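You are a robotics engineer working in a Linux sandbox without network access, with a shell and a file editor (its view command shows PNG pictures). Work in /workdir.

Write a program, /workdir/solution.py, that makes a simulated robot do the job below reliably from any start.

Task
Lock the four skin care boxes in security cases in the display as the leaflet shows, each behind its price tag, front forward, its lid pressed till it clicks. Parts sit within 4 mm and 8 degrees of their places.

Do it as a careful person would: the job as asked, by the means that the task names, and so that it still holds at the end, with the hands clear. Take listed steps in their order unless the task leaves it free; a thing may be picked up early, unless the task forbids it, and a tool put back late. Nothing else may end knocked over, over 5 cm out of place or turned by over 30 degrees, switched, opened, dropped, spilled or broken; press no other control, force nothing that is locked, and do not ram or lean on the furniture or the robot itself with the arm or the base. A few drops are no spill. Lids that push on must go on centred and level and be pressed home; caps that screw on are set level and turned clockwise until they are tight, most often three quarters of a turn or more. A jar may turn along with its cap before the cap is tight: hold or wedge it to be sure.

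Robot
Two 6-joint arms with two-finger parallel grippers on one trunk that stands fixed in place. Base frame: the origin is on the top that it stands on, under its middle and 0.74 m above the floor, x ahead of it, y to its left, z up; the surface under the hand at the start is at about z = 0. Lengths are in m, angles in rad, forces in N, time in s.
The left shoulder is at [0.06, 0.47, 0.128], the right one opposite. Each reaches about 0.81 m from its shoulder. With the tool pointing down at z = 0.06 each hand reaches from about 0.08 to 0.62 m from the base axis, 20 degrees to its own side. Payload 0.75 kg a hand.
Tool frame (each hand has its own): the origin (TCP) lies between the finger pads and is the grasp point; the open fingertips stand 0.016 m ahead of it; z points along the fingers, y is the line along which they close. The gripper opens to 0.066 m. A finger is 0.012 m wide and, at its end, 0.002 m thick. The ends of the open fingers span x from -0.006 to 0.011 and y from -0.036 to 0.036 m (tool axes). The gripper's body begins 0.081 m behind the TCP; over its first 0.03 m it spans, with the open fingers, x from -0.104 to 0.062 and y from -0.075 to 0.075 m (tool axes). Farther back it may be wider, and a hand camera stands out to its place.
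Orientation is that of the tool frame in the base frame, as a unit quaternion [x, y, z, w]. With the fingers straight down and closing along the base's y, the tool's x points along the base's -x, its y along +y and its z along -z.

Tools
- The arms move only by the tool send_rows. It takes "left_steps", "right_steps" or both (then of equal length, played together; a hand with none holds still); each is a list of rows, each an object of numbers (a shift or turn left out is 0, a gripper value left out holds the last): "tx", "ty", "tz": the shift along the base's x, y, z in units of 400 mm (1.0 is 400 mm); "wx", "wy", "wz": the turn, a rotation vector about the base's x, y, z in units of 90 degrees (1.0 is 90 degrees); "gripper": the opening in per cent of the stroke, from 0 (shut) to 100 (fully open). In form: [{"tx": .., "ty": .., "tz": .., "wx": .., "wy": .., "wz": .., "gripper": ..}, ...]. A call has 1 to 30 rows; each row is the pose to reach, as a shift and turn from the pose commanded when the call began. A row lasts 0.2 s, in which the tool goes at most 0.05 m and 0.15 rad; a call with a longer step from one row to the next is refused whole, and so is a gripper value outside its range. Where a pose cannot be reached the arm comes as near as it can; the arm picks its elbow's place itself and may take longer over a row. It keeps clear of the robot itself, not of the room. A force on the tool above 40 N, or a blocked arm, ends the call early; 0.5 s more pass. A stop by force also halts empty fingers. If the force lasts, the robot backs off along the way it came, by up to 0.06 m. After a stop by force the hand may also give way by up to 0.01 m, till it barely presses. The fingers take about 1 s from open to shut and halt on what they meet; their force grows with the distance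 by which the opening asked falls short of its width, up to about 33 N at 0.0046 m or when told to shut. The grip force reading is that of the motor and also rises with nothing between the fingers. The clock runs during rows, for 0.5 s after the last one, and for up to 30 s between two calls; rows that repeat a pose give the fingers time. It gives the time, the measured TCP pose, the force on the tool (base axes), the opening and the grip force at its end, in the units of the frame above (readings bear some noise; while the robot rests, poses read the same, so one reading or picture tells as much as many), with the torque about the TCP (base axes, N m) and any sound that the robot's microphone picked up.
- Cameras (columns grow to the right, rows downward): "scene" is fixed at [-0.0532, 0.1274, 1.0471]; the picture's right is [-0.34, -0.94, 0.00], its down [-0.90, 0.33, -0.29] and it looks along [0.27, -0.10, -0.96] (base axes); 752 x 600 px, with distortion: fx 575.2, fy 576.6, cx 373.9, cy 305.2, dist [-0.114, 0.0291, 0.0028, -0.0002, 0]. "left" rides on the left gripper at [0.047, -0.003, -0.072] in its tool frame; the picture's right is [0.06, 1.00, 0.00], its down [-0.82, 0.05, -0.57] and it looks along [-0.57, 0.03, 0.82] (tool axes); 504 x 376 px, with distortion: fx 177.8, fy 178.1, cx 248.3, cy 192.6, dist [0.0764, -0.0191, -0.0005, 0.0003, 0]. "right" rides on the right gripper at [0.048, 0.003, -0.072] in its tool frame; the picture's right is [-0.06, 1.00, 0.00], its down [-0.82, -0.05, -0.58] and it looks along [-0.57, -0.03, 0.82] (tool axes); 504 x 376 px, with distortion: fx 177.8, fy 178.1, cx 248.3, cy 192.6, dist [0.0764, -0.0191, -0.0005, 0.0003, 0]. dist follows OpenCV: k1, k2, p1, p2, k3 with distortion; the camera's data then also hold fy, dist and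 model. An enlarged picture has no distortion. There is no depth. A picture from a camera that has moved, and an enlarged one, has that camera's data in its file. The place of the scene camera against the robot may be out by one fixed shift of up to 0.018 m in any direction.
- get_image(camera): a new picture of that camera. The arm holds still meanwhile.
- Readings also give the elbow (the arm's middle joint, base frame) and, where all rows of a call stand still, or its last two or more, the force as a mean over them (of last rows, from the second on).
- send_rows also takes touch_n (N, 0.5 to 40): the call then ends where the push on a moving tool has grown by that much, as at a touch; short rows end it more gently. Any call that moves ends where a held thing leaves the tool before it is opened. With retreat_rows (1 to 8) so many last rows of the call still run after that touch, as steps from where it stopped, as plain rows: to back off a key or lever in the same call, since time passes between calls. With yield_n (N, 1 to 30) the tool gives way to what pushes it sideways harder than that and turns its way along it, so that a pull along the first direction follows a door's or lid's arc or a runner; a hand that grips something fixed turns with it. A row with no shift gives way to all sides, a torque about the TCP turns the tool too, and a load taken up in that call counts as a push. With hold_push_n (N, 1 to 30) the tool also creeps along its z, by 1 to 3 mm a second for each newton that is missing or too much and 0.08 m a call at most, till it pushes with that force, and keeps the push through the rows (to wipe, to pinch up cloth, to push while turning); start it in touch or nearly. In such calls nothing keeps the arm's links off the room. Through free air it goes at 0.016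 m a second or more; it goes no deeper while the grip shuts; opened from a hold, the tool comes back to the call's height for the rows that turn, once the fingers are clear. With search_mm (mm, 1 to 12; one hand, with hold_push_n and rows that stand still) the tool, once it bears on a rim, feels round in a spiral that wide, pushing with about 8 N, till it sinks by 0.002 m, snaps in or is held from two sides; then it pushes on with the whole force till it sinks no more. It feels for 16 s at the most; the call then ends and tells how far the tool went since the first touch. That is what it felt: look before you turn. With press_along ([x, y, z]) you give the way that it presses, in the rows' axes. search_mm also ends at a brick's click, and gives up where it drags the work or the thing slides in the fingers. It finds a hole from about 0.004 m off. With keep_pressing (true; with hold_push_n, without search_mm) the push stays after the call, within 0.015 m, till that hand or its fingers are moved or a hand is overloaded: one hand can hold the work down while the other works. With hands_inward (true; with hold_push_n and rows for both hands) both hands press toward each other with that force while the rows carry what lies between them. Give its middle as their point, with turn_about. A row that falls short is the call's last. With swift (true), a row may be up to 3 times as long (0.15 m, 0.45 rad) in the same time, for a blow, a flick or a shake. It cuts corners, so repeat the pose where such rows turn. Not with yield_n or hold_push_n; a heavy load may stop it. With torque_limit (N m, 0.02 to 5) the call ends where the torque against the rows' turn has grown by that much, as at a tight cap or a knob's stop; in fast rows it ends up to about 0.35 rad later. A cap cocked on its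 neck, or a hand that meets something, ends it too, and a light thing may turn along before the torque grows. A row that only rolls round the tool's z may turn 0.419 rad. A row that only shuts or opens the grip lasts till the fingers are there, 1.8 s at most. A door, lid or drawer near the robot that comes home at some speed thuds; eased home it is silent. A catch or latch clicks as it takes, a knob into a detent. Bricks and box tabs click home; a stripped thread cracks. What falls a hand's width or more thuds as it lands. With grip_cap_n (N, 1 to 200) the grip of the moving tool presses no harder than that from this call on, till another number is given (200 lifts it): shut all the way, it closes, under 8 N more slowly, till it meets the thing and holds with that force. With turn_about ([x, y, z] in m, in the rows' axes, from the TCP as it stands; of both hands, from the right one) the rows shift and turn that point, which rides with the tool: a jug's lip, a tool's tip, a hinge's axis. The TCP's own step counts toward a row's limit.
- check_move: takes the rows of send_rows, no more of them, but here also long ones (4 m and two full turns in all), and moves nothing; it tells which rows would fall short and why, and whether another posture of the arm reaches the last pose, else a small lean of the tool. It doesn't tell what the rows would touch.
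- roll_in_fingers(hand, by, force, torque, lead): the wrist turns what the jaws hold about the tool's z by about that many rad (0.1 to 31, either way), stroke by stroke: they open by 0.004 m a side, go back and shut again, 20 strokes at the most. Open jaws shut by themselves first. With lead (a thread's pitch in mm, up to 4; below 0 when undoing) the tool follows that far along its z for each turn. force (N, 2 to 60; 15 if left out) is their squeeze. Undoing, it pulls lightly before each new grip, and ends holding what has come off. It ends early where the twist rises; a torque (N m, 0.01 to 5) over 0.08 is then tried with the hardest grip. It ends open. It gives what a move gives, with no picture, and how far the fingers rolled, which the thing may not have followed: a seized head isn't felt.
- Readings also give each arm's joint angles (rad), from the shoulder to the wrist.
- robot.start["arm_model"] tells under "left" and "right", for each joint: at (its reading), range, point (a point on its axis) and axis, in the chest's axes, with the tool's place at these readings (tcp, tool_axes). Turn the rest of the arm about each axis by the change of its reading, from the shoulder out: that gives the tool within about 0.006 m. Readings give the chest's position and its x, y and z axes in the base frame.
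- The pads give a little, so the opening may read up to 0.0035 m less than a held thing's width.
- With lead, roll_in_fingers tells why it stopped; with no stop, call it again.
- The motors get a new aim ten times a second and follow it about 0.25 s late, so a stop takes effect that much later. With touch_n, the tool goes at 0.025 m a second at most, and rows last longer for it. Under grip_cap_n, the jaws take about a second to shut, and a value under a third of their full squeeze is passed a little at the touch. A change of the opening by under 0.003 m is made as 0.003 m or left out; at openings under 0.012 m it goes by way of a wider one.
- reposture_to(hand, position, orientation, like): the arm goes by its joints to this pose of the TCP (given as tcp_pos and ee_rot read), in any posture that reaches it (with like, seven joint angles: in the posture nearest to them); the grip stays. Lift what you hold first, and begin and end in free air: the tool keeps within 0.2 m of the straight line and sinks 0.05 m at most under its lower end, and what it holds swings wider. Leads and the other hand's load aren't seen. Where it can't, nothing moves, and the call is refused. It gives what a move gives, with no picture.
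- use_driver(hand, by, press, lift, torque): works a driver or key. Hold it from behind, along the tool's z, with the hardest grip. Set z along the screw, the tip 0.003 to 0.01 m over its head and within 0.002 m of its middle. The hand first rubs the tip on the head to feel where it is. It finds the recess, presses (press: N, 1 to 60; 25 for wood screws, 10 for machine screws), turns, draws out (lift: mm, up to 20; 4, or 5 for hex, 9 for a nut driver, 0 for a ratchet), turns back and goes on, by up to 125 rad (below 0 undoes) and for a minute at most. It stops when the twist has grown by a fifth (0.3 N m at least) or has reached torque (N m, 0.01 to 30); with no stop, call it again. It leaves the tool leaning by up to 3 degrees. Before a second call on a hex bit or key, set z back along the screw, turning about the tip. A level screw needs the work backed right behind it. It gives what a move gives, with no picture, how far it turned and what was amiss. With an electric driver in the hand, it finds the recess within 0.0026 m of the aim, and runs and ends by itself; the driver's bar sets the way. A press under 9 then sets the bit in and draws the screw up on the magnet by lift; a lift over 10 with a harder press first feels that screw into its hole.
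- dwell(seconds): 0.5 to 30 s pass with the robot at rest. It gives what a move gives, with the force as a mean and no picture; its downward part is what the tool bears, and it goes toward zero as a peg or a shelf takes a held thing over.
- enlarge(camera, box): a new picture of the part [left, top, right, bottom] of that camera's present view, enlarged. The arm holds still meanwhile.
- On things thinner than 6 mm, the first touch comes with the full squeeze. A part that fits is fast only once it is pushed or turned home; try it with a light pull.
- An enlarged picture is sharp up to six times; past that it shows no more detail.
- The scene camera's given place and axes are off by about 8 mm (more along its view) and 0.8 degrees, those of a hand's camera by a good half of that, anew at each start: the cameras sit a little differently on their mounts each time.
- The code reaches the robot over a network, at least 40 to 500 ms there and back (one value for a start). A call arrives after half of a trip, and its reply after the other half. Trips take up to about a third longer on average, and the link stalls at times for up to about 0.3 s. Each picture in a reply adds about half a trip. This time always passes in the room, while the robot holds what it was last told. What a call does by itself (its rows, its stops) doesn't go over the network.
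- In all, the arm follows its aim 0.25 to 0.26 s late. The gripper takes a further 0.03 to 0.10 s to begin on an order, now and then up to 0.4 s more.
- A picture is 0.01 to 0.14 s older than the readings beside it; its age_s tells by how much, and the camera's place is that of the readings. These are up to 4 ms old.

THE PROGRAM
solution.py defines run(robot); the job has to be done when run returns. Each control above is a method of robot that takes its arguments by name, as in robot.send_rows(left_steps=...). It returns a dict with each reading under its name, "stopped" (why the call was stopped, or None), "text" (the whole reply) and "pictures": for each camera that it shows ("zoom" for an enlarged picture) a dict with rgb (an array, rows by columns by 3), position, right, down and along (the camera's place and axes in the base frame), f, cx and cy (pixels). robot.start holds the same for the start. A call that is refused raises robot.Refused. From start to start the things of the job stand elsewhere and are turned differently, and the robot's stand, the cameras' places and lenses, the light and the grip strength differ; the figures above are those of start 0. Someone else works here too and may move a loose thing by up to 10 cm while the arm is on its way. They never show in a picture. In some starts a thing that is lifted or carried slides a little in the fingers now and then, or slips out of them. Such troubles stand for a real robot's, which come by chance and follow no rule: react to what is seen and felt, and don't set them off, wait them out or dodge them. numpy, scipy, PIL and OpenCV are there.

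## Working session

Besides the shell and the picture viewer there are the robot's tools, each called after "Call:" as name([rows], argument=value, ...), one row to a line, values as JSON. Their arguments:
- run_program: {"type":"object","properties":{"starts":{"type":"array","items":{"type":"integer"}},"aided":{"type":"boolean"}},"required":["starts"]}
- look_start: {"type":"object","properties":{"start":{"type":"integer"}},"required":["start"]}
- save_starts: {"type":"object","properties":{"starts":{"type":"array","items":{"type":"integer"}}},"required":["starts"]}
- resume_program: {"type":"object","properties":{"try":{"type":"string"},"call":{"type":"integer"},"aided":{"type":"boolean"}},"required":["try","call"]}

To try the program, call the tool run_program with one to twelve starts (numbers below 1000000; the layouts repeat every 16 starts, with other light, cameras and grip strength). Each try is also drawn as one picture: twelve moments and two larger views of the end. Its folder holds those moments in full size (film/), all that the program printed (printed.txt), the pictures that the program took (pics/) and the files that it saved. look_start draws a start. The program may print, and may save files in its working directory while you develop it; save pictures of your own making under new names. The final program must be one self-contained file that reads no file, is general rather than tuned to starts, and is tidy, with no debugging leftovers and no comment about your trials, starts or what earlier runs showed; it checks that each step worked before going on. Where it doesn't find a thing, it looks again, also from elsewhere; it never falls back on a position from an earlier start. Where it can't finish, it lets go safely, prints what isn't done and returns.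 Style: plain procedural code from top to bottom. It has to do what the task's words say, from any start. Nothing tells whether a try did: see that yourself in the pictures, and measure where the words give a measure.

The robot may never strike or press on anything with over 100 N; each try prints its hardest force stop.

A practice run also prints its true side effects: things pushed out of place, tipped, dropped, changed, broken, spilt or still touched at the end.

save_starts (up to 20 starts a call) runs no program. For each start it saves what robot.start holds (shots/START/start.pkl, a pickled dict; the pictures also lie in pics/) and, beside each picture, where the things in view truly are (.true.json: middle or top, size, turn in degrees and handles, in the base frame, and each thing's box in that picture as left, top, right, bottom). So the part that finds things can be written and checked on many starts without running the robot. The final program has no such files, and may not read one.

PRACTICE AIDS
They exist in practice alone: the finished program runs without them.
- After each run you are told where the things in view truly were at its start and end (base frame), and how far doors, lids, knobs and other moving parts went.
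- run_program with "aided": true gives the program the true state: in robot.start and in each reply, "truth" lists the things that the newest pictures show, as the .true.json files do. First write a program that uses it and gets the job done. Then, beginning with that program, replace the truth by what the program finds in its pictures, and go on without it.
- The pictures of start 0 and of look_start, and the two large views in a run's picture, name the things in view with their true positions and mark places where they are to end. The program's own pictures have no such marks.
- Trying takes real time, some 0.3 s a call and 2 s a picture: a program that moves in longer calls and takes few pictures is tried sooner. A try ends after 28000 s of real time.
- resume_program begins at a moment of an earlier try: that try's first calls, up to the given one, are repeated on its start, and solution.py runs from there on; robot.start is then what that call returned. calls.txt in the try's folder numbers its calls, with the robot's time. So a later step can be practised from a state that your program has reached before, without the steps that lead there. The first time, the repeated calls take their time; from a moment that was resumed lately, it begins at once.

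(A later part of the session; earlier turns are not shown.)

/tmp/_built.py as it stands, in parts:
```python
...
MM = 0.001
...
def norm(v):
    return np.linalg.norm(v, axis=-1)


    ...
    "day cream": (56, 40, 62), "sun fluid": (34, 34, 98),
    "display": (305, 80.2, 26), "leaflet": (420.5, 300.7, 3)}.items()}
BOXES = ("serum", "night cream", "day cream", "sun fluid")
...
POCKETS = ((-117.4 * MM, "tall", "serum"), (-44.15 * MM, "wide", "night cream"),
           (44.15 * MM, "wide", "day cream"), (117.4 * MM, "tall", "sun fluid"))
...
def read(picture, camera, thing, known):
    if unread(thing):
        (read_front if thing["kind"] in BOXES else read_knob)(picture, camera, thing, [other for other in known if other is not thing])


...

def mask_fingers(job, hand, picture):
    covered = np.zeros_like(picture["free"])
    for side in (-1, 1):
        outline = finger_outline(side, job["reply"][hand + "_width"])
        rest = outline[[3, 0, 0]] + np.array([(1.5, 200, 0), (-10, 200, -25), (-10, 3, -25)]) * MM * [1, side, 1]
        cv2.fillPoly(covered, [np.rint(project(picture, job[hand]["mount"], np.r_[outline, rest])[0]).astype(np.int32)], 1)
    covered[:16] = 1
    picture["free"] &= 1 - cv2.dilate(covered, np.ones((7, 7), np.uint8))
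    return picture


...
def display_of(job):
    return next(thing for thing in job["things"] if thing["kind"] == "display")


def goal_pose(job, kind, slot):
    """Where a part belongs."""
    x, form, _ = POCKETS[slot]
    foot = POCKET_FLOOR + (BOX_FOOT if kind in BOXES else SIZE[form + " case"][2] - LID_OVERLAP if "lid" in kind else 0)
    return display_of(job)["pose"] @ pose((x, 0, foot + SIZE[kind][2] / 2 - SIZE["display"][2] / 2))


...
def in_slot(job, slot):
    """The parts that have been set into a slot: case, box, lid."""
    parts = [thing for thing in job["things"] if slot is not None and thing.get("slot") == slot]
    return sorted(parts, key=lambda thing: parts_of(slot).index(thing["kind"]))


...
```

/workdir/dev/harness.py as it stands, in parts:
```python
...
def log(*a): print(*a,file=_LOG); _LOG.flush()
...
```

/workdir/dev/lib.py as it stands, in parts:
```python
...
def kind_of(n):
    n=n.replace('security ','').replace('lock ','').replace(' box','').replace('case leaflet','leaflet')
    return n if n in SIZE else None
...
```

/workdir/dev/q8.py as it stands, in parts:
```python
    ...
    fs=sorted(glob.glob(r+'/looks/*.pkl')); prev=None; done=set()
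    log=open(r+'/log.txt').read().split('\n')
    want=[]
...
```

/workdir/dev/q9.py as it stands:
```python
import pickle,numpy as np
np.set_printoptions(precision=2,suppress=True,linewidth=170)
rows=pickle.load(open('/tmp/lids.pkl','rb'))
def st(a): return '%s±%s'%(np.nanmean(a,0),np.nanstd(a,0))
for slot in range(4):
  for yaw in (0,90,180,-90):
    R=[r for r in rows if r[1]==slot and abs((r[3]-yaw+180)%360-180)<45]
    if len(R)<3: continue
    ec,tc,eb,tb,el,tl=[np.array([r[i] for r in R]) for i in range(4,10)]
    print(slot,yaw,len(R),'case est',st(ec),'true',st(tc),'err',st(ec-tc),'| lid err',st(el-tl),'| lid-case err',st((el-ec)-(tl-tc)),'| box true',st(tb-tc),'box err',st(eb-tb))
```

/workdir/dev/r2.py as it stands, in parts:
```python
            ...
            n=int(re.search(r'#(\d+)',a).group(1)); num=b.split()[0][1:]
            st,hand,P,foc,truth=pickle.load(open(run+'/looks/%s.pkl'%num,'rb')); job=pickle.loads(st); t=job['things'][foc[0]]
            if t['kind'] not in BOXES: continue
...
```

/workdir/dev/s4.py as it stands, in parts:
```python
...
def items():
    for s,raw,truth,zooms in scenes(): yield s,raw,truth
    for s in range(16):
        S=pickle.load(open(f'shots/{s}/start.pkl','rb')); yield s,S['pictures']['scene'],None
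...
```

```bash
cd /workdir && cat > dev/q11.py <<'E'
exec(open('/workdir/dev/lib.py').read())
import os
rows=[]
for r in sorted(glob.glob('runs/04[0-9]*')+glob.glob('runs/03[5-9]*')):
    if not os.path.exists(r+'/looks'): continue
    fs=sorted(glob.glob(r+'/looks/*.pkl')); prev=None
    tru={}
    recs=[]
    for f in fs:
        try: st,hand,P,focus,truth=pickle.load(open(f,'rb')); job=pickle.loads(st)
        except Exception: prev=None; continue
        if prev and prev[1]:
            pj,ptruth,phand,pfocus=prev
            if any(t['kind']=='display' for t in job['things']):
              D=display_of(job)
              tD=np.array([min((0.165,0.215,0.265),key=lambda v:abs(v-D['pose'][0,3])),min((-0.04,0.01,0.06),key=lambda v:abs(v-D['pose'][1,3])),0])
              for i,t in enumerate(job['things']):
                if t.get('slot') is None or 'lid' in t['kind'] or i>=len(pj['things']): continue
                p=pj['things'][i]
                if p.get('slot') is None or np.allclose(p['pose'],t['pose']): continue
                slot=t['slot']; nom=goal_pose(job,t['kind'],slot)[:3,3]; tn=tD-[0,POCKETS[slot][0],0]
                u=[np.array(u['centre']) for u in ptruth if kind_of(u['name'])==t['kind'] and norm(np.array(u['centre'])-nom)<0.012]
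                if not u: continue
                eye=job[phand]['eye']['pose'][:3,3]-nom
                rows.append((r,f[-7:-4],slot,t['kind'],len(in_slot(job,slot)),i in pfocus,pj[phand]['load'] is not None,norm(eye[:2]),norm(eye),t['seen'],t['support'],(t['pose'][:3,3]-nom)[:2]/MM,(u[0]-tn)[:2]/MM))
        prev=(job,truth,hand,focus)
pickle.dump(rows,open('/tmp/slotted.pkl','wb')); print(len(rows))
E
time python dev/q11.py
```

```text
4580
real	0m6.492s
user	0m1.951s
sys	0m2.084s
```

```bash
cd /workdir && cat > dev/q12.py <<'E'
import pickle,numpy as np
np.set_printoptions(precision=2,suppress=True,linewidth=170)
rows=pickle.load(open('/tmp/slotted.pkl','rb'))
def st(R):
    if len(R)<3: return ''
    e=np.array([r[11]-r[12] for r in R]); t=np.array([r[12] for r in R])
    return 'n=%4d err %s ± %s  max %s true sd %s'%(len(R),e.mean(0),e.std(0),np.abs(e).max(0),t.std(0))
for kind in ('tall case','wide case','serum','sun fluid','day cream'):
  for n in (1,2):
    print(kind,'parts',n)
    for lo,hi in ((0,0.03),(0.03,0.06),(0.06,0.09),(0.09,0.13),(0.13,0.18),(0.18,0.5)):
      for load in (False,True):
        R=[r for r in rows if r[3]==kind and r[4]==n and lo<=r[7]<hi and r[6]==load]
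        if len(R)>=3: print('   ',lo,hi,'load' if load else 'free',st(R))
E
python dev/q12.py
```

```text
tall case parts 1
    0 0.03 free n=   7 err [ 0.08 -0.05] ± [0.31 0.57]  max [0.51 0.86] true sd [0.7 1.2]
    0 0.03 load n=  39 err [ 0.01 -0.24] ± [0.31 0.53]  max [0.6  1.11] true sd [0.62 0.93]
    0.03 0.06 free n=  88 err [0.17 0.06] ± [0.38 0.68]  max [0.95 1.27] true sd [0.67 0.95]
    0.03 0.06 load n=  11 err [0.06 0.18] ± [0.37 0.59]  max [0.78 1.28] true sd [0.72 0.89]
    0.06 0.09 free n=   9 err [-0.08  0.28] ± [0.39 0.81]  max [0.7  1.22] true sd [0.82 1.22]
    0.06 0.09 load n= 171 err [0.19 0.1 ] ± [0.41 0.74]  max [1.11 4.91] true sd [0.6  0.92]
    0.09 0.13 free n=  63 err [0.22 0.21] ± [0.4  0.98]  max [1.1  5.24] true sd [0.6  0.83]
    0.09 0.13 load n= 113 err [0.15 0.55] ± [0.39 0.81]  max [0.91 1.81] true sd [0.56 0.73]
    0.13 0.18 free n=  24 err [0.16 0.59] ± [0.49 0.8 ]  max [1.01 1.95] true sd [0.78 0.92]
    0.13 0.18 load n=  11 err [0.66 0.35] ± [0.38 1.1 ]  max [1.17 1.87] true sd [0.66 0.83]
    0.18 0.5 free n=  45 err [0.09 0.44] ± [1.09 0.91]  max [2.4  2.71] true sd [0.74 0.87]
    0.18 0.5 load n= 128 err [0.24 0.6 ] ± [0.61 1.19]  max [1.52 3.1 ] true sd [0.7  0.95]
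tall case parts 2
    0.03 0.06 free n=  11 err [ 0.24 -0.04] ± [0.4  0.63]  max [0.84 1.31] true sd [0.75 0.99]
    0.03 0.06 load n=  15 err [-0.06  0.34] ± [0.21 0.35]  max [0.52 1.48] true sd [0.25 0.41]
    0.06 0.09 free n=  78 err [0.12 0.16] ± [0.45 0.75]  max [1.1 1.2] true sd [0.66 1.21]
    0.06 0.09 load n=  67 err [0.18 0.08] ± [0.43 0.55]  max [1.08 1.22] true sd [0.63 1.03]
    0.09 0.13 free n=  25 err [0.2  0.08] ± [0.49 0.63]  max [0.84 1.2 ] true sd [0.72 1.1 ]
    0.09 0.13 load n=  88 err [0.33 0.23] ± [0.68 0.73]  max [1.29 1.52] true sd [0.75 1.08]
    0.13 0.18 free n=   9 err [0.06 0.12] ± [0.29 1.12]  max [0.62 1.54] true sd [0.47 1.19]
    0.13 0.18 load n=  15 err [-0.17  0.84] ± [0.43 0.75]  max [0.89 1.51] true sd [0.47 0.95]
    0.18 0.5 free n=  17 err [0.02 0.33] ± [0.69 0.71]  max [1.34 1.55] true sd [0.8  0.93]
    0.18 0.5 load n= 190 err [0.27 0.25] ± [0.61 0.72]  max [1.92 1.58] true sd [0.75 1.05]
wide case parts 1
    0 0.03 free n=  18 err [ 0.32 -0.09] ± [0.31 0.49]  max [0.94 0.8 ] true sd [0.57 0.74]
    0 0.03 load n=  51 err [ 0.24 -0.19] ± [0.41 0.48]  max [1.25 0.87] true sd [0.52 0.73]
    0.03 0.06 free n= 114 err [0.14 0.03] ± [0.43 0.46]  max [1.13 1.04] true sd [0.7  0.69]
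    0.03 0.06 load n= 267 err [ 0.2  -0.09] ± [0.4  0.51]  max [1.14 1.58] true sd [0.69 0.71]
    0.06 0.09 free n=  25 err [ 0.09 -0.02] ± [0.49 0.39]  max [0.8 0.9] true sd [0.6  0.63]
    0.06 0.09 load n=  29 err [ 0.33 -0.05] ± [0.29 0.55]  max [0.93 1.53] true sd [0.41 0.85]
    0.09 0.13 free n=  78 err [ 0.15 -0.02] ± [0.45 0.63]  max [1.02 1.9 ] true sd [0.67 0.67]
    0.09 0.13 load n= 173 err [0.1  0.04] ± [0.42 0.45]  max [0.91 1.18] true sd [0.76 0.68]
    0.13 0.18 free n=  79 err [0.13 0.03] ± [0.43 0.55]  max [1.17 1.15] true sd [0.68 0.67]
    0.13 0.18 load n=  83 err [ 0.08 -0.1 ] ± [0.33 0.5 ]  max [0.87 1.47] true sd [0.63 0.64]
    0.18 0.5 free n=  82 err [0.1  0.16] ± [0.63 0.6 ]  max [1.74 1.33] true sd [0.72 0.67]
    0.18 0.5 load n= 143 err [0.2  0.25] ± [0.42 0.73]  max [0.99 1.81] true sd [0.72 0.62]
wide case parts 2
    0 0.03 free n=  11 err [0.06 0.05] ± [0.28 0.61]  max [0.59 1.15] true sd [0.51 0.82]
    0 0.03 load n=  25 err [0.1 0.2] ± [0.21 0.49]  max [0.49 0.81] true sd [0.4  0.92]
    0.03 0.06 free n=  91 err [ 0.11 -0.1 ] ± [0.42 0.52]  max [0.84 1.15] true sd [0.72 0.85]
    0.03 0.06 load n= 119 err [ 0.19 -0.15] ± [0.38 0.6 ]  max [0.96 2.15] true sd [0.68 0.87]
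    0.06 0.09 free n=  61 err [ 0.1  -0.37] ± [0.34 0.41]  max [0.64 1.15] true sd [0.87 0.82]
    0.06 0.09 load n=  65 err [ 0.14 -0.08] ± [0.35 0.89]  max [1.02 3.71] true sd [0.69 1.01]
    0.09 0.13 free n=  45 err [ 0.07 -0.16] ± [0.38 0.49]  max [0.96 1.15] true sd [0.87 0.82]
    0.09 0.13 load n=   9 err [0.31 0.17] ± [0.31 0.31]  max [0.89 0.9 ] true sd [0.42 0.36]
    0.13 0.18 free n=  59 err [ 0.29 -0.03] ± [0.41 0.53]  max [0.89 1.15] true sd [0.68 0.78]
    0.13 0.18 load n=  26 err [0.33 0.11] ± [0.51 0.57]  max [0.96 0.97] true sd [0.9 0.7]
    0.18 0.5 free n=  28 err [ 0.3  -0.15] ± [0.43 0.5 ]  max [1.08 1.23] true sd [0.49 0.79]
    0.18 0.5 load n=   6 err [ 0.25 -0.05] ± [0.34 0.5 ]  max [0.68 0.93] true sd [0.47 0.73]
serum parts 1
serum parts 2
    0.03 0.06 free n=   6 err [0.27 0.1 ] ± [0.58 0.34]  max [1.03 0.63] true sd [1.57 0.75]
    0.06 0.09 free n=   6 err [0.16 0.65] ± [0.12 0.11]  max [0.4  0.84] true sd [0.58 0.75]
    0.09 0.13 free n=   8 err [0.11 0.95] ± [0.61 0.96]  max [1.31 2.14] true sd [1.32 0.71]
    0.09 0.13 load n=  68 err [0.28 0.55] ± [0.54 0.53]  max [1.15 2.  ] true sd [1.31 1.12]
    0.13 0.18 free n=   4 err [0.2  0.68] ± [0.79 0.42]  max [1.05 1.31] true sd [1.58 0.43]
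    0.13 0.18 load n=  23 err [-0.22  0.93] ± [0.58 0.69]  max [1.07 2.08] true sd [1.67 0.48]
    0.18 0.5 free n= 103 err [0.24 0.77] ± [0.8  0.93]  max [2.83 2.43] true sd [1.21 0.94]
    0.18 0.5 load n= 184 err [0.35 0.35] ± [0.54 0.99]  max [1.83 2.86] true sd [1.4  1.15]
sun fluid parts 1
sun fluid parts 2
    0 0.03 free n=   4 err [-0.34 -0.5 ] ± [0.63 0.6 ]  max [1.34 1.39] true sd [1.22 0.83]
    0 0.03 load n=  23 err [-0.18 -0.72] ± [0.51 0.68]  max [1.05 1.48] true sd [1.06 1.12]
    0.03 0.06 free n=   6 err [ 0.22 -0.3 ] ± [0.53 0.57]  max [0.81 1.32] true sd [1.07 0.76]
    0.06 0.09 free n=  37 err [-0.   -0.38] ± [0.4  0.48]  max [0.99 1.45] true sd [0.99 1.11]
    0.09 0.13 free n=  12 err [0.14 0.03] ± [0.46 0.64]  max [0.89 1.04] true sd [1.36 0.91]
    0.09 0.13 load n=  73 err [ 0.26 -0.4 ] ± [0.57 0.58]  max [1.25 1.75] true sd [1.29 0.96]
    0.13 0.18 free n=  16 err [-0.24 -0.77] ± [0.76 0.41]  max [1.49 1.28] true sd [1.32 0.98]
    0.18 0.5 free n=  99 err [ 0.3  -0.56] ± [0.65 0.9 ]  max [2.26 2.77] true sd [1.05 1.21]
    0.18 0.5 load n= 261 err [ 0.25 -0.73] ± [0.52 0.84]  max [1.46 3.44] true sd [1.22 1.03]
day cream parts 1
day cream parts 2
    0 0.03 free n=   4 err [-0.34 -0.64] ± [0.83 1.42]  max [1.69 2.15] true sd [0.43 0.87]
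    0.03 0.06 free n=  46 err [-0.17  0.11] ± [0.56 0.4 ]  max [1.44 0.85] true sd [1.03 1.22]
    0.06 0.09 free n=  49 err [-0.16  0.13] ± [0.64 0.64]  max [1.8  1.72] true sd [0.75 0.61]
    0.06 0.09 load n=  45 err [-0.27  0.07] ± [0.49 0.53]  max [2.02 1.41] true sd [1.34 1.4 ]
    0.09 0.13 free n=  26 err [-0.22  0.29] ± [0.37 0.5 ]  max [1.26 1.08] true sd [0.93 1.34]
    0.09 0.13 load n=  52 err [-0.14  0.02] ± [0.55 0.48]  max [1.12 1.03] true sd [1.07 0.87]
    0.13 0.18 free n=  26 err [0.04 0.18] ± [0.59 0.5 ]  max [1.24 1.22] true sd [1.   1.09]
    0.13 0.18 load n=  93 err [-0.07  0.16] ± [0.47 0.46]  max [1.04 2.03] true sd [1.09 0.9 ]
    0.18 0.5 free n=  79 err [-0.04  0.07] ± [0.59 0.65]  max [1.22 1.41] true sd [0.93 1.22]
    0.18 0.5 load n=  49 err [-0.05  0.68] ± [0.73 0.77]  max [1.53 1.65] true sd [1.01 0.97]
```

```bash
cd /workdir && cat > dev/q13.py <<'E'
import pickle,numpy as np,collections
np.set_printoptions(precision=2,suppress=True,linewidth=170)
rows=pickle.load(open('/tmp/slotted.pkl','rb'))
for slot in range(4):
    seen={}
    for r in rows:
        if r[2]==slot and 'case' in r[3]: seen[(r[0],r[4])]=r
    t=np.array([r[12] for r in seen.values()])
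    print(slot,len(t),'x',sorted(collections.Counter(np.round(t[:,0],1)).items()),'y',sorted(collections.Counter(np.round(t[:,1],1)).items()))
    R=[r for r in rows if r[2]==slot and 'case' in r[3] and r[7]<0.1]
    e=np.array([r[11] for r in R]); t=np.array([r[12] for r in R])
    print('   est',e.mean(0),e.std(0),'true',t.mean(0),t.std(0),'slope',[np.polyfit(t[:,i],e[:,i],1) for i in (0,1)])
E
python dev/q13.py; grep -h "security case\|display" start0/pics/000_scene.json | head -3; python - <<'E'
import json,glob
f=sorted(glob.glob('/workdir/shots/200/pics/*scene.true.json'))[0]
d=json.load(open(f))
print(json.dumps(d)[:3000])
E
```

```text
0 83 x [(np.float64(-1.0), 19), (np.float64(0.0), 49), (np.float64(1.0), 15)] y [(np.float64(-1.4), 49), (np.float64(-0.4), 27), (np.float64(0.6), 7)]
   est [ 0.   -0.35] [0.37 0.36] true [-0.09 -0.85] [0.59 0.66] slope [array([0.51, 0.05]), array([0.41, 0.  ])]
1 82 x [(np.float64(-1.0), 27), (np.float64(0.0), 48), (np.float64(1.0), 7)] y [(np.float64(-1.2), 13), (np.float64(-1.1), 9), (np.float64(-0.2), 28), (np.float64(-0.1), 12), (np.float64(0.8), 15), (np.float64(0.9), 5)]
   est [ 0.   -0.03] [0.4 0.5] true [-0.22 -0.13] [0.55 0.7 ] slope [array([0.52, 0.12]), array([0.58, 0.04])]
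2 83 x [(np.float64(-1.0), 24), (np.float64(0.0), 36), (np.float64(1.0), 23)] y [(np.float64(-0.9), 20), (np.float64(-0.8), 11), (np.float64(0.1), 23), (np.float64(0.2), 6), (np.float64(1.1), 13), (np.float64(1.2), 9), (np.float64(2.1), 1)]
   est [0.1  0.01] [0.51 0.57] true [-0.03  0.26] [0.76 0.85] slope [array([0.59, 0.11]), array([ 0.48, -0.11])]
3 80 x [(np.float64(-1.0), 25), (np.float64(0.0), 40), (np.float64(1.0), 15)] y [(np.float64(-0.6), 14), (np.float64(0.4), 27), (np.float64(1.4), 39)]
   est [0.05 0.17] [0.42 0.54] true [-0.16  0.57] [0.69 0.76] slope [array([0.47, 0.13]), array([ 0.46, -0.1 ])]
{"time_s": 0.0, "things": [{"name": "tall security case", "centre": [0.334, 0.414, 0.043], "size": [0.042, 0.042, 0.086], "yaw": -83.0, "tilt": 0, "foot_top_z": [0.0, 0.086], "box": [165, 222, 203, 263]}, {"name": "serum box", "centre": [0.292, -0.212, 0.049], "size": [0.034, 0.034, 0.098], "yaw": -82.0, "tilt": 0, "foot_top_z": [0.0, 0.098], "box": [525, 260, 563, 296]}, {"name": "wide security case", "centre": [0.345, 0.315, 0.025], "size": [0.064, 0.048, 0.05], "yaw": -106.0, "tilt": 0, "foot_top_z": [0.0, 0.05], "box": [217, 219, 267, 264]}, {"name": "night cream box", "centre": [0.416, -0.283, 0.031], "size": [0.056, 0.04, 0.062], "yaw": -86.0, "tilt": 0, "foot_top_z": [0.0, 0.062], "box": [555, 206, 591, 234]}, {"name": "wide security case", "centre": [0.379, -0.039, 0.025], "size": [0.064, 0.048, 0.05], "yaw": 44.0, "tilt": 0, "foot_top_z": [0.0, 0.05], "box": [419, 205, 466, 257]}, {"name": "day cream box", "centre": [0.348, 0.09, 0.031], "size": [0.056, 0.04, 0.062], "yaw": -91.0, "tilt": 0, "foot_top_z": [0.0, 0.062], "box": [352, 226, 386, 261]}, {"name": "tall security case", "centre": [0.417, -0.195, 0.043], "size": [0.042, 0.042, 0.086], "yaw": 154.0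, "tilt": 0, "foot_top_z": [0.0, 0.086], "box": [509, 209, 544, 235]}, {"name": "sun fluid box", "centre": [0.397, 0.465, 0.049], "size": [0.034, 0.034, 0.098], "yaw": 128.0, "tilt": 0, "foot_top_z": [0.0, 0.098], "box": [155, 203, 181, 229]}, {"name": "tall lock lid", "centre": [0.266, 0.315, 0.017], "size": [0.048, 0.048, 0.034], "yaw": -91.0, "tilt": 0, "foot_top_z": [0.0, 0.034], "box": [222, 270, 256, 303]}, {"name": "wide lock lid", "centre": [0.144, 0.295, 0.017], "size": [0.07, 0.054, 0.034], "yaw": 66.0, "tilt": 0, "foot_top_z": [0.0, 0.034], "box": [218, 332, 272, 380]}, {"name": "wide lock lid", "centre": [0.123, -0.157, 0.017], "size": [0.07, 0.054, 0.034], "yaw": -84.0, "tilt": 0, "foot_top_z": [0.0, 0.034], "box": [485, 359, 533, 397]}, {"name": "tall lock lid", "centre": [0.328, -0.279, 0.017], "size": [0.048, 0.048, 0.034], "yaw": -100.0, "tilt": 0, "foot_top_z": [0.0, 0.034], "box": [558, 249, 591, 284]}, {"name": "security case leaflet", "centre": [0.594, 0.172, 0.133], "size": [0.42, 0.193, 0.265], "yaw": -71.0, "tilt": 0, "foot_top_z": [0.0, 0.265], "box": [176, -15, 451, 200]}]}
```

```bash
cd /workdir && cat dev/lib.py dev/ed.py | head -80; sed -n 1,243p src/20_vision.py
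```

```text
import glob, pickle, json, sys, time
_src=''.join(open(f).read() for f in sorted(glob.glob('/workdir/src/*.py')))
open('/tmp/_built.py','w').write(_src)
exec(compile(_src,'/tmp/_built.py','exec'))
np.set_printoptions(precision=3,suppress=True,linewidth=170)
def kind_of(n):
    n=n.replace('security ','').replace('lock ','').replace(' box','').replace('case leaflet','leaflet')
    return n if n in SIZE else None
def true_things(truth,sd=(0.3,0.3,0.05),rd=(0.02,0.02,0.3)):
    out=[]
    for t in truth:
        k=kind_of(t['name'])
        if k: out.append(dict(kind=k,pose=pose(t['centre'],rot_z(t['yaw']*DEG)),cov=spread(np.array(sd),np.array(rd))))
    return out
def draw(picture,camera,things,scale=1,gain=1.3,others=()):
    im=np.clip(picture['rgb']*gain,0,255).astype(np.uint8)[:,:,::-1].copy()
    im[picture['free']==0]=im[picture['free']==0]//2+np.array([60,0,0],np.uint8)
    im=cv2.resize(im,None,fx=scale,fy=scale,interpolation=cv2.INTER_CUBIC)
    for t in things:
        e=visible_edges(picture,camera,t,list(things)+list(others))
        if len(e['uv'])==0: continue
        d,tr=edge_points(picture,e,2)
        for u,dd,w in zip(e['uv'],d,tr):
            c=(0,255,0) if w>0.3 and abs(dd)<1.2 else (0,0,255)
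            cv2.circle(im,tuple(np.rint(((u+0.5)*scale-0.5)*16).astype(int)),16,c,-1,cv2.LINE_AA,4)
    return im
def back(picture,camera,uv,z):
    d=camera[:3,:3]@np.r_[(np.array(uv)-picture['centre'])/picture['f'],1]
    return camera[:3,3]+d*(z-camera[2,3])/d[2]
def fmt(d): return '['+' '.join('%5.1f'%v for v in d[:3]/MM)+' |'+' '.join('%5.2f'%v for v in d[3:]/DEG)+']'
def grid(ims,cols,path):
    h=max(i.shape[0] for i in ims); w=max(i.shape[1] for i in ims)
    c=np.zeros(((len(ims)+cols-1)//cols*h,cols*w,3),np.uint8)
    for k,i in enumerate(ims): c[k//cols*h:k//cols*h+i.shape[0],k%cols*w:k%cols*w+i.shape[1]]=i
    cv2.imwrite(path,c)
from PIL import Image
def load_pic(path):
    j=json.load(open(path.replace('.png','.json'))); j['rgb']=np.array(Image.open(path).convert('RGB')); return j
def sub(path,a,b):
    path='/workdir/src/'+path.replace('.py','')+'.py'
    s=open(path).read(); assert s.count(a)==1,(path,a,s.count(a)); open(path,'w').write(s.replace(a,b))
def redef(path,name,text):
    """replace a top-level def"""
    import re
    path='/workdir/src/'+path.replace('.py','')+'.py'; s=open(path).read()
    m=re.search(r'^def %s\(.*?(?=^\S|\Z)'%name,s,re.S|re.M) if False else None
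    a=s.index('def %s('%name); assert a==0 or s[a-1]=='\n'
    m=re.search(r'\n\n\n(?=\S)|\Z',s[a:]); b=a+m.start()
    open(path,'w').write(s[:a]+text.strip('\n')+('\n' if b==len(s) else '')+s[b:] if text else s[:a]+s[b:].lstrip('\n'))


# ---------------------------------------------------------------- fitting shapes to pictures

def prepare(raw):
    """A picture without distortion, with its camera's given pose."""
    rgb = raw["rgb"].astype(np.float32)
    h, w = rgb.shape[:2]
    free = np.ones((h, w), np.uint8)
    if "dist" in raw:
        given = np.array([[raw["f"], 0, raw["cx"]], [0, raw["fy"], raw["cy"]], [0, 0, 1]])
        plain = np.array([[raw["f"], 0, raw["cx"]], [0, raw["f"], raw["cy"]], [0, 0, 1]])
        u, v = cv2.initUndistortRectifyMap(given, np.array(raw["dist"], float), None, plain, (w, h), cv2.CV_32FC1)
        rgb = cv2.remap(rgb, u, v, cv2.INTER_CUBIC, borderMode=cv2.BORDER_REPLICATE)
        free = ((u >= 0) & (u <= w - 1) & (v >= 0) & (v <= h - 1)).astype(np.uint8)
    free = cv2.erode(free, np.ones((5, 5), np.uint8), borderValue=0)
    axes = Rotation.from_matrix(np.c_[raw["right"], raw["down"], raw["along"]]).as_matrix()
    return dict(rgb=cv2.GaussianBlur(rgb, (0, 0), 0.6), free=free, f=raw["f"], barrel=raw.get("dist", [0, 0])[:2],
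                centre=np.array([raw["cx"], raw["cy"]]), given=pose(raw["position"], axes))


def project(picture, camera, points):
    """Pixels and depths of points."""
    local = (np.asarray(points) - camera[:3, 3]) @ camera[:3, :3]
    depth = np.maximum(local[..., 2], 1e-3)
    return picture["centre"] + picture["f"] * local[..., :2] / depth[..., None], depth


def pixels_at(image, uv):
    flat = uv.reshape(len(uv), -1, 2).astype(np.float32)
    values = cv2.remap(image, flat, None, cv2.INTER_LINEAR, borderMode=cv2.BORDER_REPLICATE)
    return values.reshape(uv.shape[:-1] + image.shape[2:])


def in_view(picture, uv):
    h, w = picture["free"].shape
    at = np.clip(np.rint(uv), 0, [w - 1, h - 1]).astype(int)
    return picture["free"][at[..., 1], at[..., 0]] > 0


def solid_blocks(things):
    return [(thing["pose"] @ pose(middle), size) for thing in things for middle, size in SHAPE[thing["kind"]]["blocks"]]


def hidden(eye, points, blocks, margin=-0.3 * MM):
    """Which points have one of the blocks between them and the eye."""
    result = np.zeros(len(points), bool)
    for T, size in blocks:
        start = (eye - T[:3, 3]) @ T[:3, :3]
        way = (points - eye) @ T[:3, :3] + 1e-12
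        a, b = (-size / 2 - margin - start) / way, (size / 2 + margin - start) / way
        enter, leave = np.minimum(a, b).max(axis=1), np.maximum(a, b).min(axis=1)
        result |= (enter < leave) & (leave > 0) & (enter < 1)
    return result


def visible_edges(picture, camera, thing, others=()):
    """The edge samples of a thing that the picture should show."""
    T, eye = thing["pose"], camera[:3, 3]
    shape = SHAPE[thing["kind"] + " side on" * side_on(thing, eye)]
    sight = unit(place(inverse(T), eye) - shape["point"])
    facing, beyond = (shape["normal"] * sight).sum(1), (shape["other"] * sight).sum(1)
    higher = (shape["normal"] - shape["other"]) @ T[2, :3] > 0.7
    keep = np.flatnonzero((facing > 0) & ((beyond <= 0) | (higher & (beyond > 0.1))))
    points = place(T, shape["point"][keep])
    uv, depth = project(picture, camera, points)
    good = in_view(picture, uv) & (depth > 0.02)
    if good.any():
        good[good] = ~(hidden(eye, points[good], [(T @ pose(middle), size) for middle, size in shape["blocks"]])
                       | hidden(eye, points[good], solid_blocks(o for o in others if o is not thing), 0.5 * MM))
    keep, points, uv, depth = keep[good], points[good], uv[good], depth[good]
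    run = project(picture, camera, points + MM * shape["along"][keep] @ T[:3, :3].T)[0] - uv
    across = unit(run)[:, ::-1] * [-1, 1]
    inward = project(picture, camera, points + MM * shape["inward"][keep] @ T[:3, :3].T)[0] - uv
    reach = (across * inward).sum(1)
    return dict(point=shape["point"][keep], uv=uv, depth=depth, run=run, across=across * np.where(reach < 0, -1, 1)[:, None],
                colour=np.where(beyond[keep, None] <= 0, shape["outline"][keep], shape["crease"][keep]),
                width=shape["width"][keep] / MM * np.abs(reach), line=shape["width"][keep] > 0,
                sure=beyond[keep] <= 0, number=shape["number"][keep], weight=np.clip(norm(run) * 4 / 5, 0, 1))


def edge_response(picture, edges, reach):
    """How well each sample's edge shows at whole pixels from -reach to reach across it."""
    gap = np.where(edges["line"], np.clip(np.rint(edges["width"] / 2 + 1.3), 2, 6), 1).astype(int)
    pad = int(gap.max())
    steps = np.arange(-reach - pad, reach + pad + 1)
    run = unit(edges["run"]) * np.clip(norm(edges["run"]) * 0.8, 0.8, 3)[:, None]
    uv = (edges["uv"][:, None, None] + steps[:, None, None] * edges["across"][:, None, None]
          + np.arange(-2, 3)[:, None] * run[:, None, None])
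    profile = np.einsum("nstc,nc->ns", pixels_at(picture["rgb"], uv), edges["colour"]) / 5
    at = np.arange(pad, pad + 2 * reach + 1)
    inner = np.take_along_axis(profile, at + gap[:, None], axis=1)
    outer = np.take_along_axis(profile, at - gap[:, None], axis=1)
    ridge = 1.5 * (profile[:, at] - 0.65 * np.maximum(inner, outer) - 0.35 * np.minimum(inner, outer))
    response = np.where(edges["line"][:, None], ridge, inner - outer)
    return response * in_view(picture, uv[:, at, 2])


def edge_points(picture, edges, reach):
    """For each sample, the best edge within reach: its distance in pixels and how far to trust it."""
    response = edge_response(picture, edges, reach + 1)
    before, middle, after = response[:, :-2], response[:, 1:-1], response[:, 2:]
    steps = np.arange(-reach, reach + 1)
    merit = np.sqrt(np.maximum(middle, 0)) * np.exp(-0.7 * (steps / reach) ** 2)
    merit *= (middle >= before) & (middle > after) & (before != 0) & (after != 0)
    best = merit.argmax(axis=1)
    rows = np.arange(len(best))
    a, b, c = before[rows, best], middle[rows, best], after[rows, best]
    distance = steps[best] + np.clip(0.5 * (a - c) / np.minimum(a - 2 * b + c, -1e-6), -0.5, 0.5)
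    return distance, np.clip((b - 2.0) / 6.0, 0, 1) * (merit[rows, best] > 0)


def pixel_gradient(picture, camera, points, across):
    """Change of each point's pixel across its edge per metre that the point moves."""
    local = (points - camera[:3, 3]) @ camera[:3, :3]
    slope = np.c_[across, -(across * local[:, :2]).sum(1) / local[:, 2]] * (picture["f"] / local[:, 2:])
    return slope @ camera[:3, :3].T


def steady(T):
    """A camera whose pose is not to be refined."""
    return dict(pose=T, cov=spread(0.001, 0.001))


def fit(pictures, camera, things, reaches=(8, 5, 3, 2, 2), others=()):
    """Refine a camera and things on pictures of that camera.

    Each is a dict with a pose and its covariance; an optional "prior" is the pose that the covariance
    belongs to.  A thing marked "held" rides with the camera.  Refined copies come back, the things
    with "support", the share of their expected edges that was found, and "seen", the amount of them.
    """
    bodies = [dict(body) for body in [camera] + list(things)]
    priors = [body.pop("prior", body["pose"]) for body in bodies]
    trusts = [np.linalg.inv(body["cov"]) for body in bodies]
    first = bodies[0]["pose"]
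    size = 6 * len(bodies)
    for reach in reaches:
        found = []
        for k, thing in enumerate(bodies[1:], 1):
            for picture in pictures:
                edges = visible_edges(picture, bodies[0]["pose"], thing, bodies[1:] + list(others))
                if len(edges["uv"]) >= 4:
                    distance, trust = edge_points(picture, edges, reach)
                    share = np.bincount(edges["number"], edges["weight"])[edges["number"]]
                    noise = 0.3 ** 2 + (0.15 * MM * picture["f"] / edges["depth"]) ** 2
                    found.append(dict(edges, k=k, picture=picture, trust=trust, noise=noise,
                                      goal=edges["uv"] + distance[:, None] * edges["across"],
                                      worth=edges["weight"] / np.maximum(1, share / 3) / noise))
        for narrow in (1.0, 0.7, 0.5):
            H, g = np.zeros((size, size)), np.zeros(size)
            eye = bodies[0]["pose"]
            carried = eye @ inverse(first)
            for k, body in enumerate(bodies):
                block = slice(6 * k, 6 * k + 6)
                H[block, block] += trusts[k]
                g[block] += trusts[k] @ offset(carried @ priors[k] if body.get("held") else priors[k], body["pose"])
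            for m in found:
                thing = bodies[m["k"]]
                points = place(thing["pose"], m["point"])
                m["miss"] = ((m["goal"] - project(m["picture"], eye, points)[0]) * m["across"]).sum(1)
                slope = pixel_gradient(m["picture"], eye, points, m["across"])
                J = np.c_[-slope, -np.cross(points - eye[:3, 3], slope), slope, np.cross(points - thing["pose"][:3, 3], slope)]
                if thing.get("held"):
                    J[:, :6] = 0
                scale = np.maximum(0.5 * reach * narrow, 1.5 * np.sqrt(m["noise"]))
                w = m["worth"] * m["trust"] / (1 + (m["miss"] / scale) ** 2) ** 2
                at = np.r_[0:6, 6 * m["k"]:6 * m["k"] + 6]
                H[np.ix_(at, at)] += (J.T * w) @ J
                g[at] += (J.T * w) @ m["miss"]
            step = np.linalg.solve(H, g).reshape(-1, 6)
            for body, d in zip(bodies, step):
                body["pose"] = nudged(body["pose"], d)
            for thing in bodies[1:]:
                if thing.get("held"):
                    thing["pose"] = bodies[0]["pose"] @ inverse(eye) @ thing["pose"]
    cov = np.linalg.inv(H)
    for k, body in enumerate(bodies):
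        own = [m for m in found if m["k"] == k]
        body["cov"] = cov[6 * k:6 * k + 6, 6 * k:6 * k + 6]
        body["seen"] = sum(m["weight"] @ m["sure"] for m in own)
        matched = sum((m["weight"] * m["trust"]) @ (m["sure"] & (m["miss"] ** 2 < 9 * m["noise"])) for m in own)
        body["support"] = min(1, matched / max(body["seen"], 1e-6) * (1.25 if side_on(body, eye[:3, 3]) else 1))
    return bodies[0], bodies[1:]


def best_shifts(picture, edge_sets, radius, step, count=3):
    """The shifts in pixels under which the edges match the picture best, with their scores from 0 to 1."""
    edges = {key: np.concatenate([e[key] for e in edge_sets]) for key in edge_sets[0]}
    if edges["weight"].sum() < 3:
        return []
    marks = np.linspace(0, edges["weight"].sum(), int(min(edges["weight"].sum() * 1.5, 260)) + 2)[1:-1]
    edges = {key: value[np.searchsorted(np.cumsum(edges["weight"]), marks)] for key, value in edges.items()}
    if ("soft", step) not in picture:
        picture["soft", step] = cv2.GaussianBlur(picture["rgb"], (0, 0), 0.55 * step)
    ticks = np.arange(-int(radius / step), int(radius / step) + 1) * step
    shifts = np.stack(np.meshgrid(ticks, ticks), axis=-1)
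    uv = (edges["uv"][:, None] + shifts.reshape(-1, 2)).astype(np.float32)
    gap = np.where(edges["line"], np.maximum(edges["width"] / 2 + 1.3, 1.3 * step), max(1, 0.7 * step))
    side = (gap[:, None] * edges["across"])[:, None].astype(np.float32)
    inner, middle, outer = [(pixels_at(picture["soft", step], uv + s * side) @ edges["colour"][:, :, None].astype(np.float32))[..., 0]
                            for s in (1, 0, -1)]
    response = np.where(edges["line"][:, None], 2 * (middle - 0.65 * np.maximum(inner, outer) - 0.35 * np.minimum(inner, outer)), inner - outer)
    score = np.where(in_view(picture, uv), np.tanh(np.maximum(response, -5) / 10), 0.1).mean(axis=0).reshape(len(ticks), -1)
    score = (score * (1 - 0.15 * (norm(shifts) / radius) ** 2)).astype(np.float32)
    peaks = np.argwhere(score >= cv2.dilate(score, np.ones((5, 5), np.uint8)))
    peaks = sorted(peaks, key=lambda at: -score[at[0], at[1]])[:count]
    return [(shifts[i, j], float(score[i, j])) for i, j in peaks]


def swung(picture, camera, uv, shift):
    """The camera turned so that what it shows at uv moves by shift."""
    before, after = [unit(np.r_[at - picture["centre"], picture["f"]]) for at in (uv, uv + shift)]
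    return nudged(camera, np.r_[0, 0, 0, camera[:3, :3] @ np.cross(after, before)])


def align(picture, camera, things, others, blur):
    """Fit a camera whose aim may be out by so many pixels; the best fit comes back."""
    eye = camera["pose"]
    guesses = [(0, eye)]
    if blur > 4:
        step = max(2, round(blur / 12))
        roll = 2 * np.sqrt(eye[:3, 2] @ camera["cov"][3:, 3:] @ eye[:3, 2])
        guesses = []
        for turn in np.arange(-int(roll / 0.04), int(roll / 0.04) + 1) * 0.04:
            rolled = eye @ pose(R=rot_z(turn))
            edges = [visible_edges(picture, rolled, thing, others) for thing in things if not thing.get("held")]
            for shift, score in best_shifts(picture, edges, blur, step) if edges else []:
                middle = np.concatenate([e["uv"] for e in edges]).mean(axis=0)
                guesses.append((score, swung(picture, rolled, middle, shift)))
        guesses = sorted(guesses, key=lambda guess: -guess[0])[:4] or [(0, eye)]
    fits = []
    for _, guess in guesses:
        start = [dict(thing, pose=guess @ inverse(eye) @ thing["pose"]) if thing.get("held") else thing for thing in things]
        fits.append(fit([picture], dict(camera, pose=guess, prior=eye), start, (8, 6, 4, 3, 2, 2) if blur > 4 else (5, 3, 2, 2), others))
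        if match(fits[-1][1]) > 0.75:
            break
    return max(fits, key=lambda result: match(result[1]))


def match(things):
    """The share of the expected edges of these fitted things that was found, if they are enough to go by."""
    seen = np.array([min(thing["seen"], 60) * (not thing.get("held")) for thing in things])
    return seen @ [thing["support"] for thing in things] / max(seen.sum(), 14)
```

```bash
cd /workdir && cat > dev/q14.py <<'E'
import glob,pickle,sys,os
src=''.join(open(f).read() for f in sorted(glob.glob('/workdir/src/*.py')))
lib=open('/workdir/dev/lib.py').read()
import numpy as np
def env(subs):
    s=src
    for a,b in subs:
        assert a in s,a
        s=s.replace(a,b)
    g={}; exec(compile(s,'v','exec'),g); return g
V={'now':env([]),'pockets':env([('117.4','117.0'),('44.15','44.0')]),'both':env([('117.4','117.0'),('44.15','44.0'),('(305, 80.2, 26)','(304, 80, 26)')])}
def kind_of(n): return n.replace('security ','').replace('lock ','').replace(' box','')
out={k:[] for k in V}
fs=[]
for r in sorted(glob.glob('runs/047*')+glob.glob('runs/046*')):
    if not os.path.exists(r+'/log.txt'): continue
    for l in open(r+'/log.txt'):
        if l.startswith('  L') and ('*tl' in l) and 'goal[' in l:
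            v=[float(x) for x in l.split('goal[')[1].split('|')[0].split()]
            if 10<v[2]<35 and abs(v[0])<4 and abs(v[1])<4: fs.append(r+'/looks/%s.pkl'%l[3:6])
print(len(fs))
for f in fs[:140]:
    st,hand,P,focus,truth=pickle.load(open(f,'rb'))
    if not truth: continue
    for name,g in V.items():
        job=pickle.loads(st); pic=dict(P,rgb=P['rgb'].astype(np.float32))
        g['mask_fingers']=lambda job,hand,p:p
        ok=g['look'](job,hand,[job['things'][i] for i in focus],pic)
        lid=job[hand]['load']; D=g['display_of'](job)
        def tr(t):
            u=[np.array(u['centre']) for u in truth if kind_of(u['name'])==t['kind'] and np.linalg.norm(np.array(u['centre'])-t['pose'][:3,3])<0.012]
            return u[0] if u else np.full(3,np.nan)
        case=[job['things'][i] for i in focus if 'case' in job['things'][i]['kind']]
        if not case: continue
        c=case[0]
        out[name].append(np.r_[c['slot'],D['support'],((lid['pose'][:3,3]-c['pose'][:3,3])-(tr(lid)-tr(c)))*1000, c['seen']])
np.set_printoptions(precision=2,suppress=True,linewidth=170)
for k,v in out.items():
    v=np.array(v)
    for s in (0,3):
        w=v[v[:,0]==s]; print(k,s,len(w),np.nanmean(w,0)[1:],np.nanstd(w,0)[1:])
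E
time python dev/q14.py
```

```text
66
now 0 31 [ 0.84 -0.9   0.09 -0.07  1.16] [0.03 0.69 0.51 0.39 3.02]
now 3 33 [ 0.89 -1.04  0.38 -0.16  3.15] [0.07 0.86 0.65 0.74 4.22]
pockets 0 31 [ 0.83 -0.9   0.04 -0.05  1.29] [0.03 0.69 0.52 0.38 3.05]
pockets 3 33 [ 0.88 -1.04  0.51 -0.15  3.15] [0.07 0.86 0.69 0.77 4.22]
both 0 31 [ 0.84 -0.9  -0.18 -0.31  1.39] [0.03 0.7  0.52 0.37 3.18]
both 3 33 [ 0.89 -1.04  0.62 -0.43  3.15] [0.07 0.87 0.61 0.72 4.22]
real	0m34.554s
user	0m34.629s
sys	0m0.072s
```

```bash
cd /workdir && python dev/q8.py && python dev/q9.py
```

```text
0 0 4 case est [ 0.27 -0.26]±[0.26 0.26] true [ 0.5 -1.4]±[0.5 0. ] err [-0.23  1.14]±[0.24 0.26] | lid err [0.1  0.71]±[0.38 0.43] | lid-case err [ 0.34 -0.43]±[0.5  0.43] | box true [ 0.5  -0.25]±[0.5  0.43] box err [-0.51  1.16]±[0.82 0.46]
0 90 37 case est [ 0.17 -0.34]±[0.37 0.36] true [ 0.14 -1.08]±[0.66 0.52] err [0.03 0.74]±[0.53 0.4 ] | lid err [-0.15  0.77]±[0.55 0.45] | lid-case err [-0.18  0.03]±[0.79 0.56] | box true [-0.19 -0.62]±[0.9  0.71] box err [0.04 0.87]±[0.66 0.87]
0 -90 13 case est [ 0.05 -0.29]±[0.41 0.42] true [-0.15 -0.78]±[0.77 0.62] err [0.2 0.5]±[0.62 0.51] | lid err [ 0.  -0.6]±[0.52 0.55] | lid-case err [-0.2 -1.1]±[0.63 0.52] | box true [-0.38 -0.31]±[0.92 0.46] box err [0.37 0.16]±[0.71 1.09]
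1 90 37 case est [ 0.05 -0.3 ]±[0.44 0.53] true [-0.14 -0.58]±[0.62 0.64] err [0.18 0.28]±[0.38 0.44] | lid err [0.   0.56]±[0.44 0.5 ] | lid-case err [-0.18  0.28]±[0.5  0.57] | box true [ 0.08 -0.32]±[0.78 0.93] box err [-0.12  0.39]±[0.53 0.94]
1 -90 17 case est [-0.01 -0.04]±[0.47 0.56] true [-0.24 -0.03]±[0.55 0.76] err [ 0.23 -0.01]±[0.34 0.44] | lid err [-0.07 -0.42]±[0.5  0.32] | lid-case err [-0.3  -0.42]±[0.43 0.49] | box true [ 0.06 -0.24]±[0.8  0.94] box err [0.01 0.17]±[0.73 0.88]
2 90 14 case est [0.21 0.12]±[0.52 0.44] true [0.   0.01]±[0.76 0.83] err [0.21 0.12]±[0.39 0.54] | lid err [0.22 0.09]±[0.58 0.54] | lid-case err [ 0.02 -0.03]±[0.74 0.61] | box true [-0.14  0.14]±[0.74 0.91] box err [0.06 0.18]±[0.59 0.87]
2 -90 38 case est [0.17 0.06]±[0.48 0.53] true [0.03 0.15]±[0.67 0.79] err [ 0.14 -0.09]±[0.45 0.47] | lid err [-0.09 -0.66]±[0.4  1.57] | lid-case err [-0.23 -0.57]±[0.57 1.64] | box true [0.05 0.05]±[0.89 0.79] box err [0.02 0.27]±[0.54 0.56]
3 0 4 case est [0.19 0.27]±[0.29 0.39] true [-0.25  0.9 ]±[0.43 0.5 ] err [ 0.44 -0.63]±[0.3  0.13] | lid err [-0.13 -0.01]±[0.23 0.42] | lid-case err [-0.57  0.62]±[0.37 0.39] | box true [0.5  0.75]±[0.87 0.43] box err [ 0.39 -0.62]±[0.35 0.39]
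3 90 26 case est [0.04 0.46]±[0.41 0.42] true [-0.23  0.67]±[0.58 0.76] err [ 0.27 -0.21]±[0.41 0.66] | lid err [0.03 0.28]±[0.6  0.69] | lid-case err [-0.24  0.49]±[0.66 0.54] | box true [-0.08  0.54]±[0.92 0.63] box err [ 0.35 -0.29]±[0.41 0.87]
3 180 4 case est [0.43 0.5 ]±[0.23 0.13] true [0.5  2.65]±[0.5  2.17] err [-0.07 -2.15]±[0.41 2.27] | lid err [-0.18 -0.25]±[0.53 0.1 ] | lid-case err [-0.11  1.91]±[0.6  2.27] | box true [0.67 1.  ]±[0.47 0.  ] box err [ 0.55 -0.48]±[0.15 0.27]
3 -90 20 case est [-0.04  0.55]±[0.5  0.26] true [-0.2  1.2]±[0.75 0.51] err [ 0.16 -0.65]±[0.69 0.37] | lid err [-0.33 -0.78]±[0.42 0.46] | lid-case err [-0.49 -0.13]±[0.86 0.48] | box true [0.2 0.3]±[0.68 0.84] box err [ 0.05 -0.7 ]±[0.72 0.88]
```

```bash
cd /workdir && cat > dev/q15.py <<'E'
import glob,pickle,sys,os
src=''.join(open(f).read() for f in sorted(glob.glob('/workdir/src/*.py')))
import numpy as np
def env(subs):
    s=src
    for a,b in subs:
        assert a in s,a
        s=s.replace(a,b)
    g={}; exec(compile(s,'v','exec'),g); return g
B=[('117.4','117.0'),('44.15','44.0'),('(305, 80.2, 26)','(304, 80, 26)')]
V=eval(sys.argv[1]); V={k:env(v) for k,v in V.items()}
def kind_of(n): return n.replace('security ','').replace('lock ','').replace(' box','')
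out={k:[] for k in V}
fs=[]
for r in sorted(glob.glob('runs/04*')+glob.glob('runs/03[3-9]*')):
    if not os.path.exists(r+'/log.txt'): continue
    new=False
    for l in open(r+'/log.txt'):
        if l.startswith('PICK'): new='slot' in l
        if new and l.startswith('  L') and ('*tl' in l or '*wl' in l) and 'goal[' in l:
            v=[float(x) for x in l.split('goal[')[1].split('|')[0].split()]
            if 10<v[2]<32 and abs(v[0])<2 and abs(v[1])<2: fs.append(r+'/looks/%s.pkl'%l[3:6]); new=False
print(len(fs))
for f in fs:
    st,hand,P,focus,truth=pickle.load(open(f,'rb'))
    if not truth: continue
    for name,g in V.items():
        job=pickle.loads(st); pic=dict(P,rgb=P['rgb'].astype(np.float32))
        g['mask_fingers']=lambda job,hand,p:p
        try: ok=g['look'](job,hand,[job['things'][i] for i in focus],pic)
        except Exception as e: continue
        lid=job[hand]['load']; D=g['display_of'](job)
        def tr(t):
            u=[np.array(u['centre']) for u in truth if kind_of(u['name'])==t['kind'] and np.linalg.norm(np.array(u['centre'])-t['pose'][:3,3])<0.012]
            return u[0] if u else np.full(3,np.nan)
        case=[job['things'][i] for i in focus if 'case' in job['things'][i]['kind']]
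        if not case: continue
        tD=np.array([min((0.165,0.215,0.265),key=lambda v:abs(v-D['pose'][0,3])),min((-0.04,0.01,0.06),key=lambda v:abs(v-D['pose'][1,3])),0.013])
        T=lid['pose']@job[hand]['grip']; a=np.arctan2(T[1,0],T[0,0]); e=((lid['pose'][:3,3]-D['pose'][:3,3])-(tr(lid)-tD))*1000
        out[name].append(np.r_['tall' in lid['kind'],D['support'],lid['support'],e@g['rot_z'](a),e[:2]])
np.set_printoptions(precision=2,suppress=True,linewidth=170)
for k,v in out.items():
    v=np.array(v)
    for s in (0,1):
        w=v[(v[:,0]==s)&(np.abs(v[:,3:5]).max(1)<4)]; print(k,'tall' if s else 'wide',len(w),np.nanmean(w,0)[1:],np.nanstd(w,0)[1:])
E
(time python dev/q15.py "{'now':[],'B':B}" ) > /tmp/a.txt 2>&1 &
(python dev/q15.py "{'B+.5':B+[('(48, 48, 34)','(48.5, 48.5, 34)'),('(70, 54, 34)','(70.5, 54.5, 34)')],'B+1':B+[('(48, 48, 34)','(49, 49, 34)'),('(70, 54, 34)','(71, 55, 34)')]}" ) > /tmp/b.txt 2>&1; wait; cat /tmp/a.txt /tmp/b.txt
```

```text
215
now wide 105 [ 0.88  0.89  0.57 -0.14  0.11  0.03 -0.03] [0.08 0.06 0.49 0.45 0.47 0.47 0.75]
now tall 108 [ 0.86  0.94  0.69 -0.   -0.38 -0.21  0.16] [0.11 0.06 0.66 0.58 0.61 0.54 0.94]
B wide 105 [ 0.88  0.89  0.46 -0.13 -0.1   0.03 -0.03] [0.08 0.06 0.5  0.46 0.47 0.47 0.68]
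B tall 108 [ 0.86  0.94  0.62 -0.01 -0.65 -0.21  0.14] [0.1  0.06 0.56 0.57 0.6  0.54 0.82]

real	1m1.069s
user	0m59.730s
sys	0m0.244s
215
B+.5 wide 105 [ 0.88  0.88  0.19 -0.13 -0.43  0.04 -0.05] [0.08 0.07 0.52 0.46 0.45 0.48 0.56]
B+.5 tall 108 [ 0.86  0.93  0.28 -0.01 -1.09 -0.21  0.02] [0.1  0.06 0.58 0.56 0.61 0.52 0.65]
B+1 wide 105 [ 0.88  0.87 -0.1  -0.13 -0.81  0.07 -0.05] [0.08 0.07 0.55 0.48 0.44 0.5  0.56]
B+1 tall 108 [ 0.86  0.92 -0.09 -0.02 -1.62 -0.2  -0.12] [0.1  0.06 0.6  0.58 0.69 0.54 0.59]
```

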